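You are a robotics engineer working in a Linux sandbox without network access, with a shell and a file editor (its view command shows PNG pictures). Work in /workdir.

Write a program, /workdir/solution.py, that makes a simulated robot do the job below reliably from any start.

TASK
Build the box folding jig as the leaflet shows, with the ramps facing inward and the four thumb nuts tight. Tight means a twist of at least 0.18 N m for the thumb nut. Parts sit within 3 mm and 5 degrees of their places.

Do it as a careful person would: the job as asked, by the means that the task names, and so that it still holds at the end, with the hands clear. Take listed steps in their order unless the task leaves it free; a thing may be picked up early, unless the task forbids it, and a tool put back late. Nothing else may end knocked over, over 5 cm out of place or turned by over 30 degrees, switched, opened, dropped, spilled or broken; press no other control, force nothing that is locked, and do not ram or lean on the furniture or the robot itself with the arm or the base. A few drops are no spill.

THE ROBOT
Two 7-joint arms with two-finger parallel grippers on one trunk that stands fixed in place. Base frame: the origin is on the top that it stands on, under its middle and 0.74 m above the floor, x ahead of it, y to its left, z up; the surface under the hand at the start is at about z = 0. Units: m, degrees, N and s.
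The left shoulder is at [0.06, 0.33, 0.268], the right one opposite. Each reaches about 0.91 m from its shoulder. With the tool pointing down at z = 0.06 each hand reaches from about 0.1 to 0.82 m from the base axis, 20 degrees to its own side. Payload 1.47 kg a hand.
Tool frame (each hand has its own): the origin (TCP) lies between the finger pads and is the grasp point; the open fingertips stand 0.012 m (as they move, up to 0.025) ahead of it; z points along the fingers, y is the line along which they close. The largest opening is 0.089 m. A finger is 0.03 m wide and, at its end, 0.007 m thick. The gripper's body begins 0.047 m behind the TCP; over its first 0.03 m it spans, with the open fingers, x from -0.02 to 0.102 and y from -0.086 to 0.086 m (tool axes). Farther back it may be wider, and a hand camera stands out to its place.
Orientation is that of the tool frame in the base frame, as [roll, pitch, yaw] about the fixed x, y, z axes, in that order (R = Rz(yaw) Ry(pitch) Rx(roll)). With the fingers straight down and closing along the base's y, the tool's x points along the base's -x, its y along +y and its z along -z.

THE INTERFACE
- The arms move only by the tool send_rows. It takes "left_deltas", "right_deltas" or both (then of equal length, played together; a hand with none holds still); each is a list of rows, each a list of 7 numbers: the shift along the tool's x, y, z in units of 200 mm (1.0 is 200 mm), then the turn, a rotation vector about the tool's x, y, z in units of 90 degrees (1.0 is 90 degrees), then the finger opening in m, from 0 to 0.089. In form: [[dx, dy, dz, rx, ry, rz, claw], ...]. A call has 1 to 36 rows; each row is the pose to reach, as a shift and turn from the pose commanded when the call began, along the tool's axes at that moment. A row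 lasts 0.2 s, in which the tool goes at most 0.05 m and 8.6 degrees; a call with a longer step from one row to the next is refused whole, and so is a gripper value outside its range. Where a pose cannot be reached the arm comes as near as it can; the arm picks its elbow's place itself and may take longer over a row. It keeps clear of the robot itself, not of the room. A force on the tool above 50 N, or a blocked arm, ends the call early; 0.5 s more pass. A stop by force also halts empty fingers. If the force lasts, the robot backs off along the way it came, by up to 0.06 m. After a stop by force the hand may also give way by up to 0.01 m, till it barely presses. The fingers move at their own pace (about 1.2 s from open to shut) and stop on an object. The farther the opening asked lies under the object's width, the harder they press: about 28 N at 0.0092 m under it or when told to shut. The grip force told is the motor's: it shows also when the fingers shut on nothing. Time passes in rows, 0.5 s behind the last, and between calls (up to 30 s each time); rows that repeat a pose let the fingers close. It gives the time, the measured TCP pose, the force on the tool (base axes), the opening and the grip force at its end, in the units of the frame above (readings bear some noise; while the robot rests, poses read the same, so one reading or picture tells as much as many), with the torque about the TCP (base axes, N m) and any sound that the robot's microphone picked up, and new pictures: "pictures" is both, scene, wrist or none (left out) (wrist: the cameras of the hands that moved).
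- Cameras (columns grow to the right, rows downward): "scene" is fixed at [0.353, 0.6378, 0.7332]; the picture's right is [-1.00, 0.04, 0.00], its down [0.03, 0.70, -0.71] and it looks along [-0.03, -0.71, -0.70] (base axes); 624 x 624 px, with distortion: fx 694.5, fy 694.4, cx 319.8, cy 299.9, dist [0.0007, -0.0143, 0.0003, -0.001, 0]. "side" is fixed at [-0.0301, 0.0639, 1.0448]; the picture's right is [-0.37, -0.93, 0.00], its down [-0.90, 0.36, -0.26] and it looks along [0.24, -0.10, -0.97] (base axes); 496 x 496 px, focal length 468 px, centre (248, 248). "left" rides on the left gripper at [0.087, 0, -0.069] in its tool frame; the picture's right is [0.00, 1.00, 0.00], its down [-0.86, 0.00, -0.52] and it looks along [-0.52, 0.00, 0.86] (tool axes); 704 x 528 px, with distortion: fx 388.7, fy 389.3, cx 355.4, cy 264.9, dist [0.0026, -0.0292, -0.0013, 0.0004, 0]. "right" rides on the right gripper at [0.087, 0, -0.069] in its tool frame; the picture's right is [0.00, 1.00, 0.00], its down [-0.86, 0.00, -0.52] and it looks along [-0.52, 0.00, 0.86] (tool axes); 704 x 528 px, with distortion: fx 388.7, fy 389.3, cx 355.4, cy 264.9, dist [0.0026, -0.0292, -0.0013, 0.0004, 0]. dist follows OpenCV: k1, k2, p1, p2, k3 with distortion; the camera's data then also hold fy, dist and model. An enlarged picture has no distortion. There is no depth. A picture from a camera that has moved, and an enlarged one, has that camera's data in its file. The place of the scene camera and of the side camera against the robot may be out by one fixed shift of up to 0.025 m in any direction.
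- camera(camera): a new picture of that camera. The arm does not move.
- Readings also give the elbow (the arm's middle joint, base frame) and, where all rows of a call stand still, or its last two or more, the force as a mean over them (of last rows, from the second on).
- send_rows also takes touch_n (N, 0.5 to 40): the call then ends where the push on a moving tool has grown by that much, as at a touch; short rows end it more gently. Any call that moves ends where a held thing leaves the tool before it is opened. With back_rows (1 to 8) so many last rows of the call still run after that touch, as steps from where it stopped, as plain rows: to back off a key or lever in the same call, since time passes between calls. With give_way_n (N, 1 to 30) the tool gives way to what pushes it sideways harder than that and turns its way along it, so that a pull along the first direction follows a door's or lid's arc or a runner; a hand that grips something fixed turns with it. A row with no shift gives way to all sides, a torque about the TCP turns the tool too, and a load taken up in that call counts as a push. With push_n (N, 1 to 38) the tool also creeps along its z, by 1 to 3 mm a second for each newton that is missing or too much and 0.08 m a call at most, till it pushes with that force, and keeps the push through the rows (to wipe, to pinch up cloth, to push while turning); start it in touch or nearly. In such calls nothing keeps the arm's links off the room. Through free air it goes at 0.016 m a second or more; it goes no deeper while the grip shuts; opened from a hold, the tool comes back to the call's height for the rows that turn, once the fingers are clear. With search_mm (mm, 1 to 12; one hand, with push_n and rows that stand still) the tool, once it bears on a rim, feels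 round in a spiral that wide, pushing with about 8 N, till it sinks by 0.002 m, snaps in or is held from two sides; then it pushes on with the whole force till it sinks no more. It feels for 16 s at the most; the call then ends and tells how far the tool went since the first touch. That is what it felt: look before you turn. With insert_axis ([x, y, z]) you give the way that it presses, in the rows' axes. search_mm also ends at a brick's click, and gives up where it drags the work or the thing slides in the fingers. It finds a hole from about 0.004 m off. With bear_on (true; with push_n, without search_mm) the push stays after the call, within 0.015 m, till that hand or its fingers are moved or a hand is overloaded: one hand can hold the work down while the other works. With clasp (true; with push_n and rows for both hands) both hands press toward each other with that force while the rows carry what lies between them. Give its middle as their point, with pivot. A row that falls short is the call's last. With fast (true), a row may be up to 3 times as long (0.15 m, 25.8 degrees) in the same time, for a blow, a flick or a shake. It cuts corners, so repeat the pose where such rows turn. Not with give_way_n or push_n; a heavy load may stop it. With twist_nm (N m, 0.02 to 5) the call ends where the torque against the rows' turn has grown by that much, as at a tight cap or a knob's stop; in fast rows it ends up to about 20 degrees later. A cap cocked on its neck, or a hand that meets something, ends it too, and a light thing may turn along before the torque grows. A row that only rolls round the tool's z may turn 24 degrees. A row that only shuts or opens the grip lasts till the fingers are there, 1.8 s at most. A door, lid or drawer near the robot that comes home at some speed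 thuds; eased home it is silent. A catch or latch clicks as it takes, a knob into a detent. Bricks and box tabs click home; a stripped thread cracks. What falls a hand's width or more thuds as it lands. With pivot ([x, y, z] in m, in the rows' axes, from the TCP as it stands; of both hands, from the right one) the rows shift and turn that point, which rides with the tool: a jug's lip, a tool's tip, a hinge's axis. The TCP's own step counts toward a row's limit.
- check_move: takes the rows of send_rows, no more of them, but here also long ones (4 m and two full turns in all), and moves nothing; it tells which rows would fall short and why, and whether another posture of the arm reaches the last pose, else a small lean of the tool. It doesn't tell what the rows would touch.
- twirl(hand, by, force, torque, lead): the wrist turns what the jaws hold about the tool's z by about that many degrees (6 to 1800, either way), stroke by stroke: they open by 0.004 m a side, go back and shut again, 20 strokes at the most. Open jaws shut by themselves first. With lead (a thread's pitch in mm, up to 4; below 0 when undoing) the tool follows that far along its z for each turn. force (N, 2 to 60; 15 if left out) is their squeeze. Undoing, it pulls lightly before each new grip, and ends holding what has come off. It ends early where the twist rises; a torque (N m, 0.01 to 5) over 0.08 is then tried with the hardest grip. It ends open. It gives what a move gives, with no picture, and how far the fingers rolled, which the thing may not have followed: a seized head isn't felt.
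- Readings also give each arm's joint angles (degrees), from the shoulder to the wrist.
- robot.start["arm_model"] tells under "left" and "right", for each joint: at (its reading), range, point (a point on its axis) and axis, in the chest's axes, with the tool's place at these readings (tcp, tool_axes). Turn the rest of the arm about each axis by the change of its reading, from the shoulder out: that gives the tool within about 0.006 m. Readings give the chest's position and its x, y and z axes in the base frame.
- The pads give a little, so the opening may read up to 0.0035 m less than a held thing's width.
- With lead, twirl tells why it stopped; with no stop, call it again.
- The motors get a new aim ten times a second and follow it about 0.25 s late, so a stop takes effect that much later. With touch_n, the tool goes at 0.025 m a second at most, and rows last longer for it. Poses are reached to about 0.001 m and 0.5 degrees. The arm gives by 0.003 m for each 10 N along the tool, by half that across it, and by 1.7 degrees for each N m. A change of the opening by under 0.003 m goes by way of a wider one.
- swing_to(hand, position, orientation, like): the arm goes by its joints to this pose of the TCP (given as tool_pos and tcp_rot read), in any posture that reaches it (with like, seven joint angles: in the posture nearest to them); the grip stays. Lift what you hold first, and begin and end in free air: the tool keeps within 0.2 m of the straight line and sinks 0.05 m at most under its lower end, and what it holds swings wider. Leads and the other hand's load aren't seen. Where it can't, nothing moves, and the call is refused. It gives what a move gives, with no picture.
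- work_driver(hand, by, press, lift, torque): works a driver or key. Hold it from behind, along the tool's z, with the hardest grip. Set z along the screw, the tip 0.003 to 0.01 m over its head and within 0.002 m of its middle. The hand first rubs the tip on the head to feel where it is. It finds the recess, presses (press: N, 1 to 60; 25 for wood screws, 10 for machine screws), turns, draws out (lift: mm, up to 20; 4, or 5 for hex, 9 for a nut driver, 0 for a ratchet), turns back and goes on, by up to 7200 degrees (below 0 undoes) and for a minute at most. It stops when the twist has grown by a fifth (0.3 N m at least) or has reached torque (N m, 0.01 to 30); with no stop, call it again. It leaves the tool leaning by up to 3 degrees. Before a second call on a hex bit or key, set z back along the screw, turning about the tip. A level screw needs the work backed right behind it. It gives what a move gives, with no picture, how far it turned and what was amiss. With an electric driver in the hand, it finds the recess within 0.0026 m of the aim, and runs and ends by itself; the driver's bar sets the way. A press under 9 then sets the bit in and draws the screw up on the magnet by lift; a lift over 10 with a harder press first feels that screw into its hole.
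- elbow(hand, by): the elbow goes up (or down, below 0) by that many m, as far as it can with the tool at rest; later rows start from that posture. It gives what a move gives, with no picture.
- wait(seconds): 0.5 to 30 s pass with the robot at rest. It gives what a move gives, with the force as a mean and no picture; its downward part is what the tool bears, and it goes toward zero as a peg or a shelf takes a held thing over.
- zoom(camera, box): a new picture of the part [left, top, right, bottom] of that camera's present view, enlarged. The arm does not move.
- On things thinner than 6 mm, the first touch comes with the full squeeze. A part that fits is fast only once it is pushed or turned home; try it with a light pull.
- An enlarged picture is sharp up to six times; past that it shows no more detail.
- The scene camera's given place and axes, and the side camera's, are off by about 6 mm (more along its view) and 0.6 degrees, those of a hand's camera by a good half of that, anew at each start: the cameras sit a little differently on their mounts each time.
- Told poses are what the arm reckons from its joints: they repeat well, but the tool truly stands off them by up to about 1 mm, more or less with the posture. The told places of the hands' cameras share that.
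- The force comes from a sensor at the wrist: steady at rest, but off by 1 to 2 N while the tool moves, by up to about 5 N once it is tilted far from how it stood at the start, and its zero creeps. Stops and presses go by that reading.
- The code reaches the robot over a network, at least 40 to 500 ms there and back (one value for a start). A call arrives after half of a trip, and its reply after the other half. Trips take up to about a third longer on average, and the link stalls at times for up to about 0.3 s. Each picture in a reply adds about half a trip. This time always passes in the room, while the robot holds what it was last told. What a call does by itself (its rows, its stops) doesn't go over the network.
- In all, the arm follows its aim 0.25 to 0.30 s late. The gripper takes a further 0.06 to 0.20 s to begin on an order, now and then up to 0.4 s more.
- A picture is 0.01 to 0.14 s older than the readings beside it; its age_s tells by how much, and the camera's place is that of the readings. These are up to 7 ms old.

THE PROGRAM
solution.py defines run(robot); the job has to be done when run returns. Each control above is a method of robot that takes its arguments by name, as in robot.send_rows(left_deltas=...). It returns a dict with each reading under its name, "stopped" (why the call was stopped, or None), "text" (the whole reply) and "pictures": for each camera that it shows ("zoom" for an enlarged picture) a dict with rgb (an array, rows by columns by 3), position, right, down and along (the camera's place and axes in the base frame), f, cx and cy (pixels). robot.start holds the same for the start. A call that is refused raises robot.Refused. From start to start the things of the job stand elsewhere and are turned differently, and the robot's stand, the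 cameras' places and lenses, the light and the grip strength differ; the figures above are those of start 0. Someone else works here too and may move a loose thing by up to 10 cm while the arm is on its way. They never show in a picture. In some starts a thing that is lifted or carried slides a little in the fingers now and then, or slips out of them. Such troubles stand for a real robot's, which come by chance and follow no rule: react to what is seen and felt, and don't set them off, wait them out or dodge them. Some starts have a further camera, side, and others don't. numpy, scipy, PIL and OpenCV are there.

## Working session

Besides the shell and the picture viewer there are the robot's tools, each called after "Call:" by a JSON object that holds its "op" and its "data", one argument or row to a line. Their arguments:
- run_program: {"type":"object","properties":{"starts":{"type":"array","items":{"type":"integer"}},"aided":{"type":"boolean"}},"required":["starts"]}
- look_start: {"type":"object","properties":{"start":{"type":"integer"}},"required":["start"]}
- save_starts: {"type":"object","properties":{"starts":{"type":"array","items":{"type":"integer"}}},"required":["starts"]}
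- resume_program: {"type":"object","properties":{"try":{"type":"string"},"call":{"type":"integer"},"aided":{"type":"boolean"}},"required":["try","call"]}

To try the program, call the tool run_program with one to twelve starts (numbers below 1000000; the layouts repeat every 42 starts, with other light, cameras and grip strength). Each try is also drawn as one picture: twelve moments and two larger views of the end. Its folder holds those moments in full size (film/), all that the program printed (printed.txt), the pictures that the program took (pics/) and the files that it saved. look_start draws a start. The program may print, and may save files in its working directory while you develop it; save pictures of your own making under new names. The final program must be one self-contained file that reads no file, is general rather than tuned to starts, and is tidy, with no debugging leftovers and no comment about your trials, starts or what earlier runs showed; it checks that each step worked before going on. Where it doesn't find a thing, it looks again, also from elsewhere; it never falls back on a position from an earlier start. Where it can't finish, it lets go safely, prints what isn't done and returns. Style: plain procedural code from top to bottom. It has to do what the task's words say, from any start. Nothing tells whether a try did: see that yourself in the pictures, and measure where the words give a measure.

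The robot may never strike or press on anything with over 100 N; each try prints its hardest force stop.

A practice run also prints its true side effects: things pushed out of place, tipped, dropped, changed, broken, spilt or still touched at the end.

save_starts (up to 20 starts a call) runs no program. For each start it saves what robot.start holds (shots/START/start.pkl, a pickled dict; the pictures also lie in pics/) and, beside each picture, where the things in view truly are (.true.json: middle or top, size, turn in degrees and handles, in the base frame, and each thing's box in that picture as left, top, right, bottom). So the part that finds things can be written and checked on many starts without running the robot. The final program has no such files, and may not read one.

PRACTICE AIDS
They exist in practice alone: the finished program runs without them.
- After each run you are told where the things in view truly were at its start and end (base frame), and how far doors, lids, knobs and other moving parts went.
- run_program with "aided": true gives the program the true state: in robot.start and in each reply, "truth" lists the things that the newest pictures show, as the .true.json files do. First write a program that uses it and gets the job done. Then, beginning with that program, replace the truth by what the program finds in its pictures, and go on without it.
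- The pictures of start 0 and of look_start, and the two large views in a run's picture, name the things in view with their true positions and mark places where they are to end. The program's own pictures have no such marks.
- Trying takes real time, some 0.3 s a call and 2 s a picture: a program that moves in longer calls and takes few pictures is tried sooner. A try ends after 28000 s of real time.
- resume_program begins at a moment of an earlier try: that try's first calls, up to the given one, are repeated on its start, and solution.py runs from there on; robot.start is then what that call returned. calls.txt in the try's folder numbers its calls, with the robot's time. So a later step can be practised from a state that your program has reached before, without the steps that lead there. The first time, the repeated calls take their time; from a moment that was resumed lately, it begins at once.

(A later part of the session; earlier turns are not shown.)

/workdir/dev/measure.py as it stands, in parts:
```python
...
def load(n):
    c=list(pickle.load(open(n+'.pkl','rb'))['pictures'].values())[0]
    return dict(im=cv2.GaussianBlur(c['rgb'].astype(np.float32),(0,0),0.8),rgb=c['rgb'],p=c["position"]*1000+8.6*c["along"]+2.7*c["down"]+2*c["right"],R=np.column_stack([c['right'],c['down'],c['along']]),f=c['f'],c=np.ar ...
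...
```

View /workdir/pics/m.png

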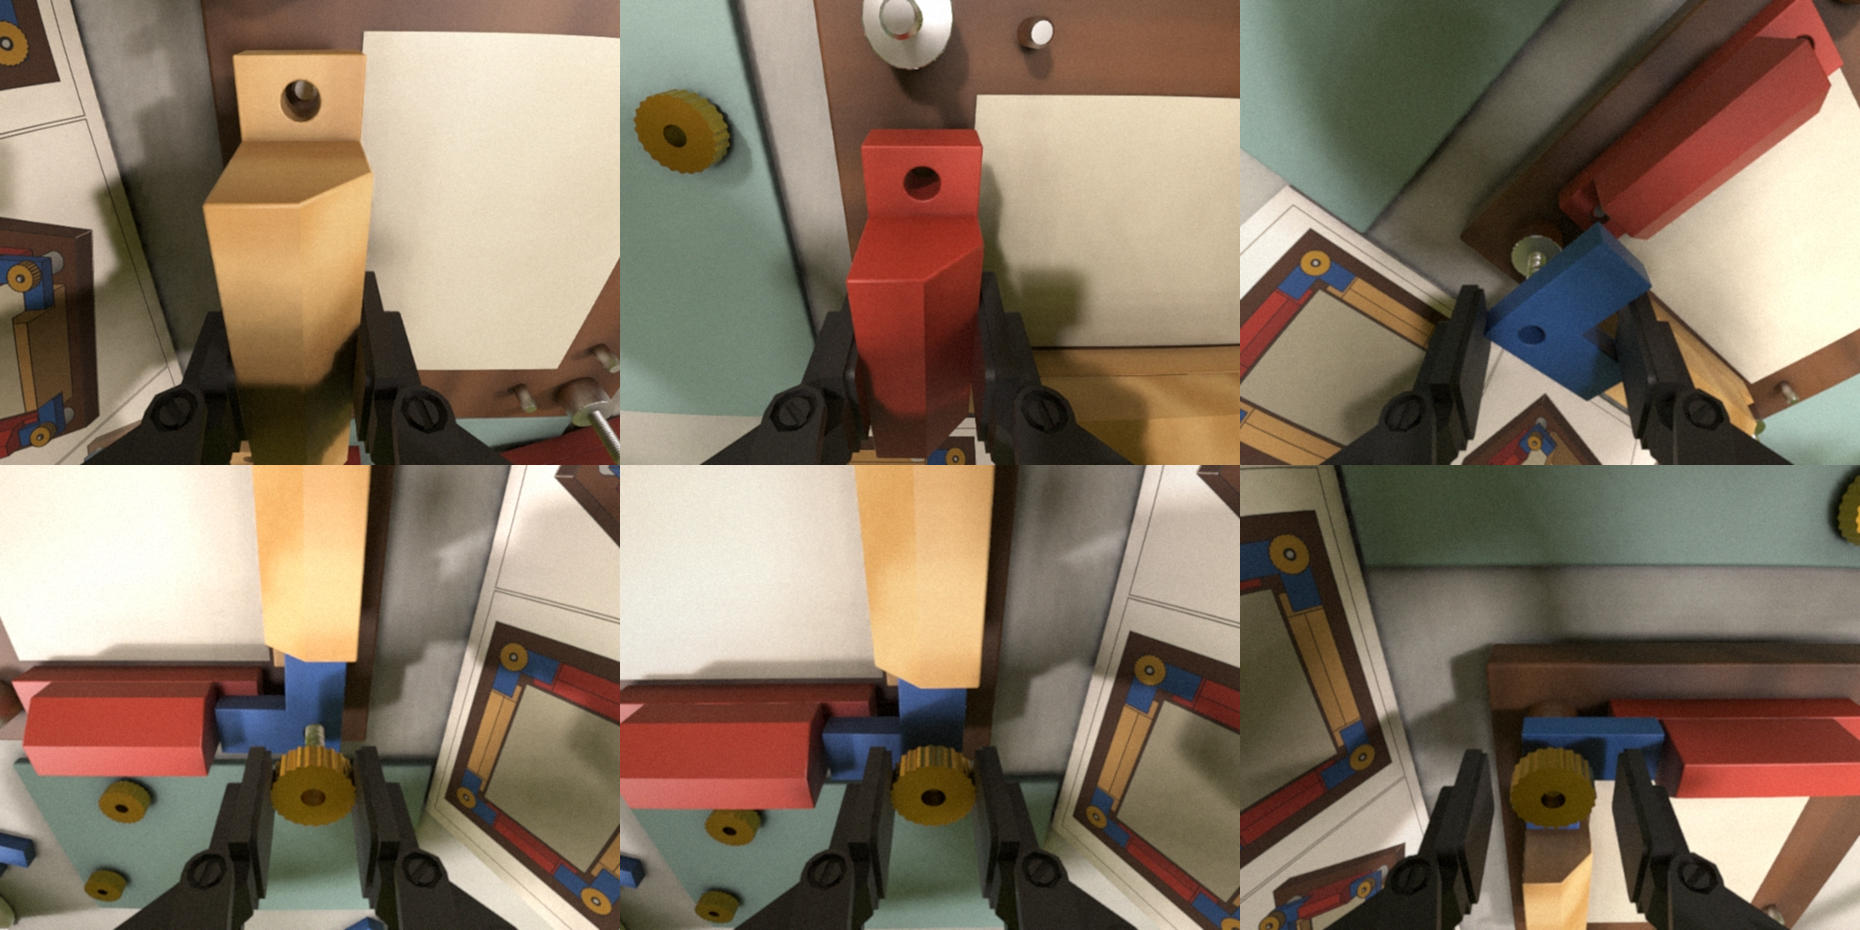

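```bash
cd /workdir
cat > dev/colours.py <<'E'
import numpy as np,pickle,json,cv2
from scipy.spatial.transform import Rotation as Rot
def pr(c,P):
    R=np.array([c['right'],c['down'],c['along']]);K=np.array([[c['f'],0,c['cx']],[0,c.get('fy',c['f']),c['cy']],[0,0,1]])
    C=(P-c['position'])@R.T
    if (C[:,2]<.05).any() or abs(C[:,:2]/C[:,2:]).max()>1.2: return None
    return cv2.projectPoints(C,np.zeros(3),np.zeros(3),K,np.array(c.get('dist',np.zeros(5))))[0][:,0]
D={};rng=np.random.default_rng(0);casts=[]
for s in range(44):
    d=pickle.load(open(f'shots/{s}/start.pkl','rb'))
    for cam in('left','right'):
        c=d['pictures'][cam];im=cv2.GaussianBlur(c['rgb'].astype(np.float32),(0,0),1)
        L=np.log(im+6);A=np.dstack([L[...,0]-L[...,1],L[...,1]-L[...,2],im.max(2)])
        g=(A[...,0]>-.08)&(A[...,0]<.2)&(abs(A[...,1]-.08)<.2)&(A[...,2]>90);cast=np.median(A[g][:,:2],0);casts.append(cast);A[...,:2]-=cast
        D.setdefault('all',[]).append(A[::23,::23].reshape(-1,3))
        for t in json.load(open(f'shots/{s}/pics/000_{cam}.true.json'))['things']:
            if 'size' not in t or t['tilt']>10: continue
            n=t['name'];U=rng.uniform(-1,1,(60,3));z=t['size'][2]/2
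            if n=='thumb nut': a=U[:,0]*np.pi;P=np.c_[.008*np.cos(a),.008*np.sin(a),z*.5+0*a]
            elif n=='corner clamp': P=U*[.012,.004,0]+[-.005,.015,z]
            elif n.endswith('fence'): P=U*[.028,.007,.015]
            elif n=='jig base': P=U*[.05,.018,0]+[0,.085,-.008]; P[::2,1]*=-1; P[:12]=U[:12]*[.06,.04,0]+[0,0,-.008]
            elif 'board' in n: P=U*[.08,.13,0]; n='board'
            else: continue
            u=pr(c,Rot.from_euler('z',t['yaw'],degrees=True).apply(P)+t['centre'])
            if u is None: continue
            ok=(u[:,0]>0)&(u[:,0]<703)&(u[:,1]>0)&(u[:,1]<325);u=u.astype(int)
            if n=='jig base':
                k=ok.copy();k[12:]=False;D.setdefault('paper',[]).append(A[u[k,1],u[k,0]]);ok[:12]=False
            D.setdefault(n,[]).append(A[u[ok,1],u[ok,0]])
print(np.percentile(casts,[0,10,50,90,100],axis=0).round(2).T)
W=np.full((900,900,3),255,np.uint8)
col={'all':(200,200,200),'board':(160,160,0),'paper':(255,0,255),'jig base':(0,0,0),'long fence':(0,140,255),'short fence':(0,0,255),'corner clamp':(255,0,0),'thumb nut':(0,170,0)}
xy=lambda a,b:(int(350+a*280),int(650-b*220))
for v in np.arange(-1,3.1,.5):
    cv2.line(W,xy(v,-2),xy(v,4),(230,230,230));cv2.line(W,xy(-2,v),xy(4,v),(230,230,230));cv2.putText(W,str(v),xy(v,-1.05),0,.5,0);cv2.putText(W,str(v),xy(-1.2,v),0,.5,0)
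for n,k in col.items():
    X=np.vstack(D[n]);print(n,len(X),np.percentile(X,[2,10,50,90,98],axis=0).round(2).T.tolist() if 0 else [np.percentile(X[:,i],[2,10,50,90,98]).round(2).astype(float).round(2).tolist() for i in range(3)])
    for a,b,_ in X: cv2.circle(W,xy(a,b),0 if n=='all' else 1,k,-1)
cv2.imwrite('pics/m.png',W)
E
python3 dev/colours.py
cat > dev/ortho.py <<'E'
import numpy as np,pickle,cv2
out=[]
for s,cam in((2,'scene'),(11,'scene'),(0,'side'),(9,'side')):
    c=pickle.load(open(f'shots/{s}/start.pkl','rb'))['pictures'][cam]
    X,Y=np.meshgrid(np.arange(-.25,.9,.0025),np.arange(1.0,-.9,-.0025))
    C=(np.dstack([X,Y,0*X])-c['position'])@np.array([c['right'],c['down'],c['along']]).T
    im=cv2.remap(c['rgb'][...,::-1],(C[...,0]/C[...,2]*c['f']+c['cx']).astype('f'),(C[...,1]/C[...,2]*c['f']+c['cy']).astype('f'),1)
    im[0::40,::2]=255;im[::2,20::40]=255;im[400]=(0,0,255);im[:,100]=(0,0,255);out.append(im)
cv2.imwrite('pics/m2.png',np.hstack(out))
E
python3 dev/ortho.py
```

```text
[[-0.01  0.01  0.05  0.09  0.15]
 [-0.01  0.07  0.12  0.17  0.2 ]]
all 62744 [[-0.2, -0.16, -0.0, 0.23, 0.61], [-0.09, -0.04, 0.02, 0.47, 1.02], [28.95, 57.58, 146.69, 210.78, 247.5]]
board 3225 [[-0.43, -0.2, -0.17, 0.2, 0.88], [-0.5, -0.05, -0.02, 0.25, 0.44], [68.43, 97.81, 147.98, 182.77, 198.09]]
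paper 464 [[-0.05, -0.0, 0.01, 0.02, 0.03], [-0.0, 0.01, 0.02, 0.03, 0.05], [165.43, 190.07, 222.31, 249.41, 254.89]]
jig base 1298 [[0.2, 0.23, 0.29, 0.34, 0.35], [0.05, 0.1, 0.19, 0.26, 0.3], [76.88, 89.48, 109.37, 132.23, 148.15]]
long fence 3544 [[0.16, 0.18, 0.22, 0.26, 0.27], [0.27, 0.33, 0.41, 0.48, 0.59], [87.65, 117.32, 169.56, 215.56, 233.5]]
short fence 1949 [[0.68, 0.79, 0.91, 0.96, 0.99], [0.02, 0.07, 0.15, 0.25, 0.39], [88.15, 102.91, 152.77, 192.24, 213.28]]
corner clamp 7373 [[-0.56, -0.54, -0.48, -0.37, -0.2], [-0.56, -0.55, -0.51, -0.43, -0.17], [52.4, 90.86, 139.44, 168.83, 183.61]]
thumb nut 7146 [[-0.01, 0.13, 0.23, 0.28, 0.34], [0.05, 0.8, 1.23, 1.84, 2.19], [44.61, 70.28, 94.4, 162.46, 245.02]]
```

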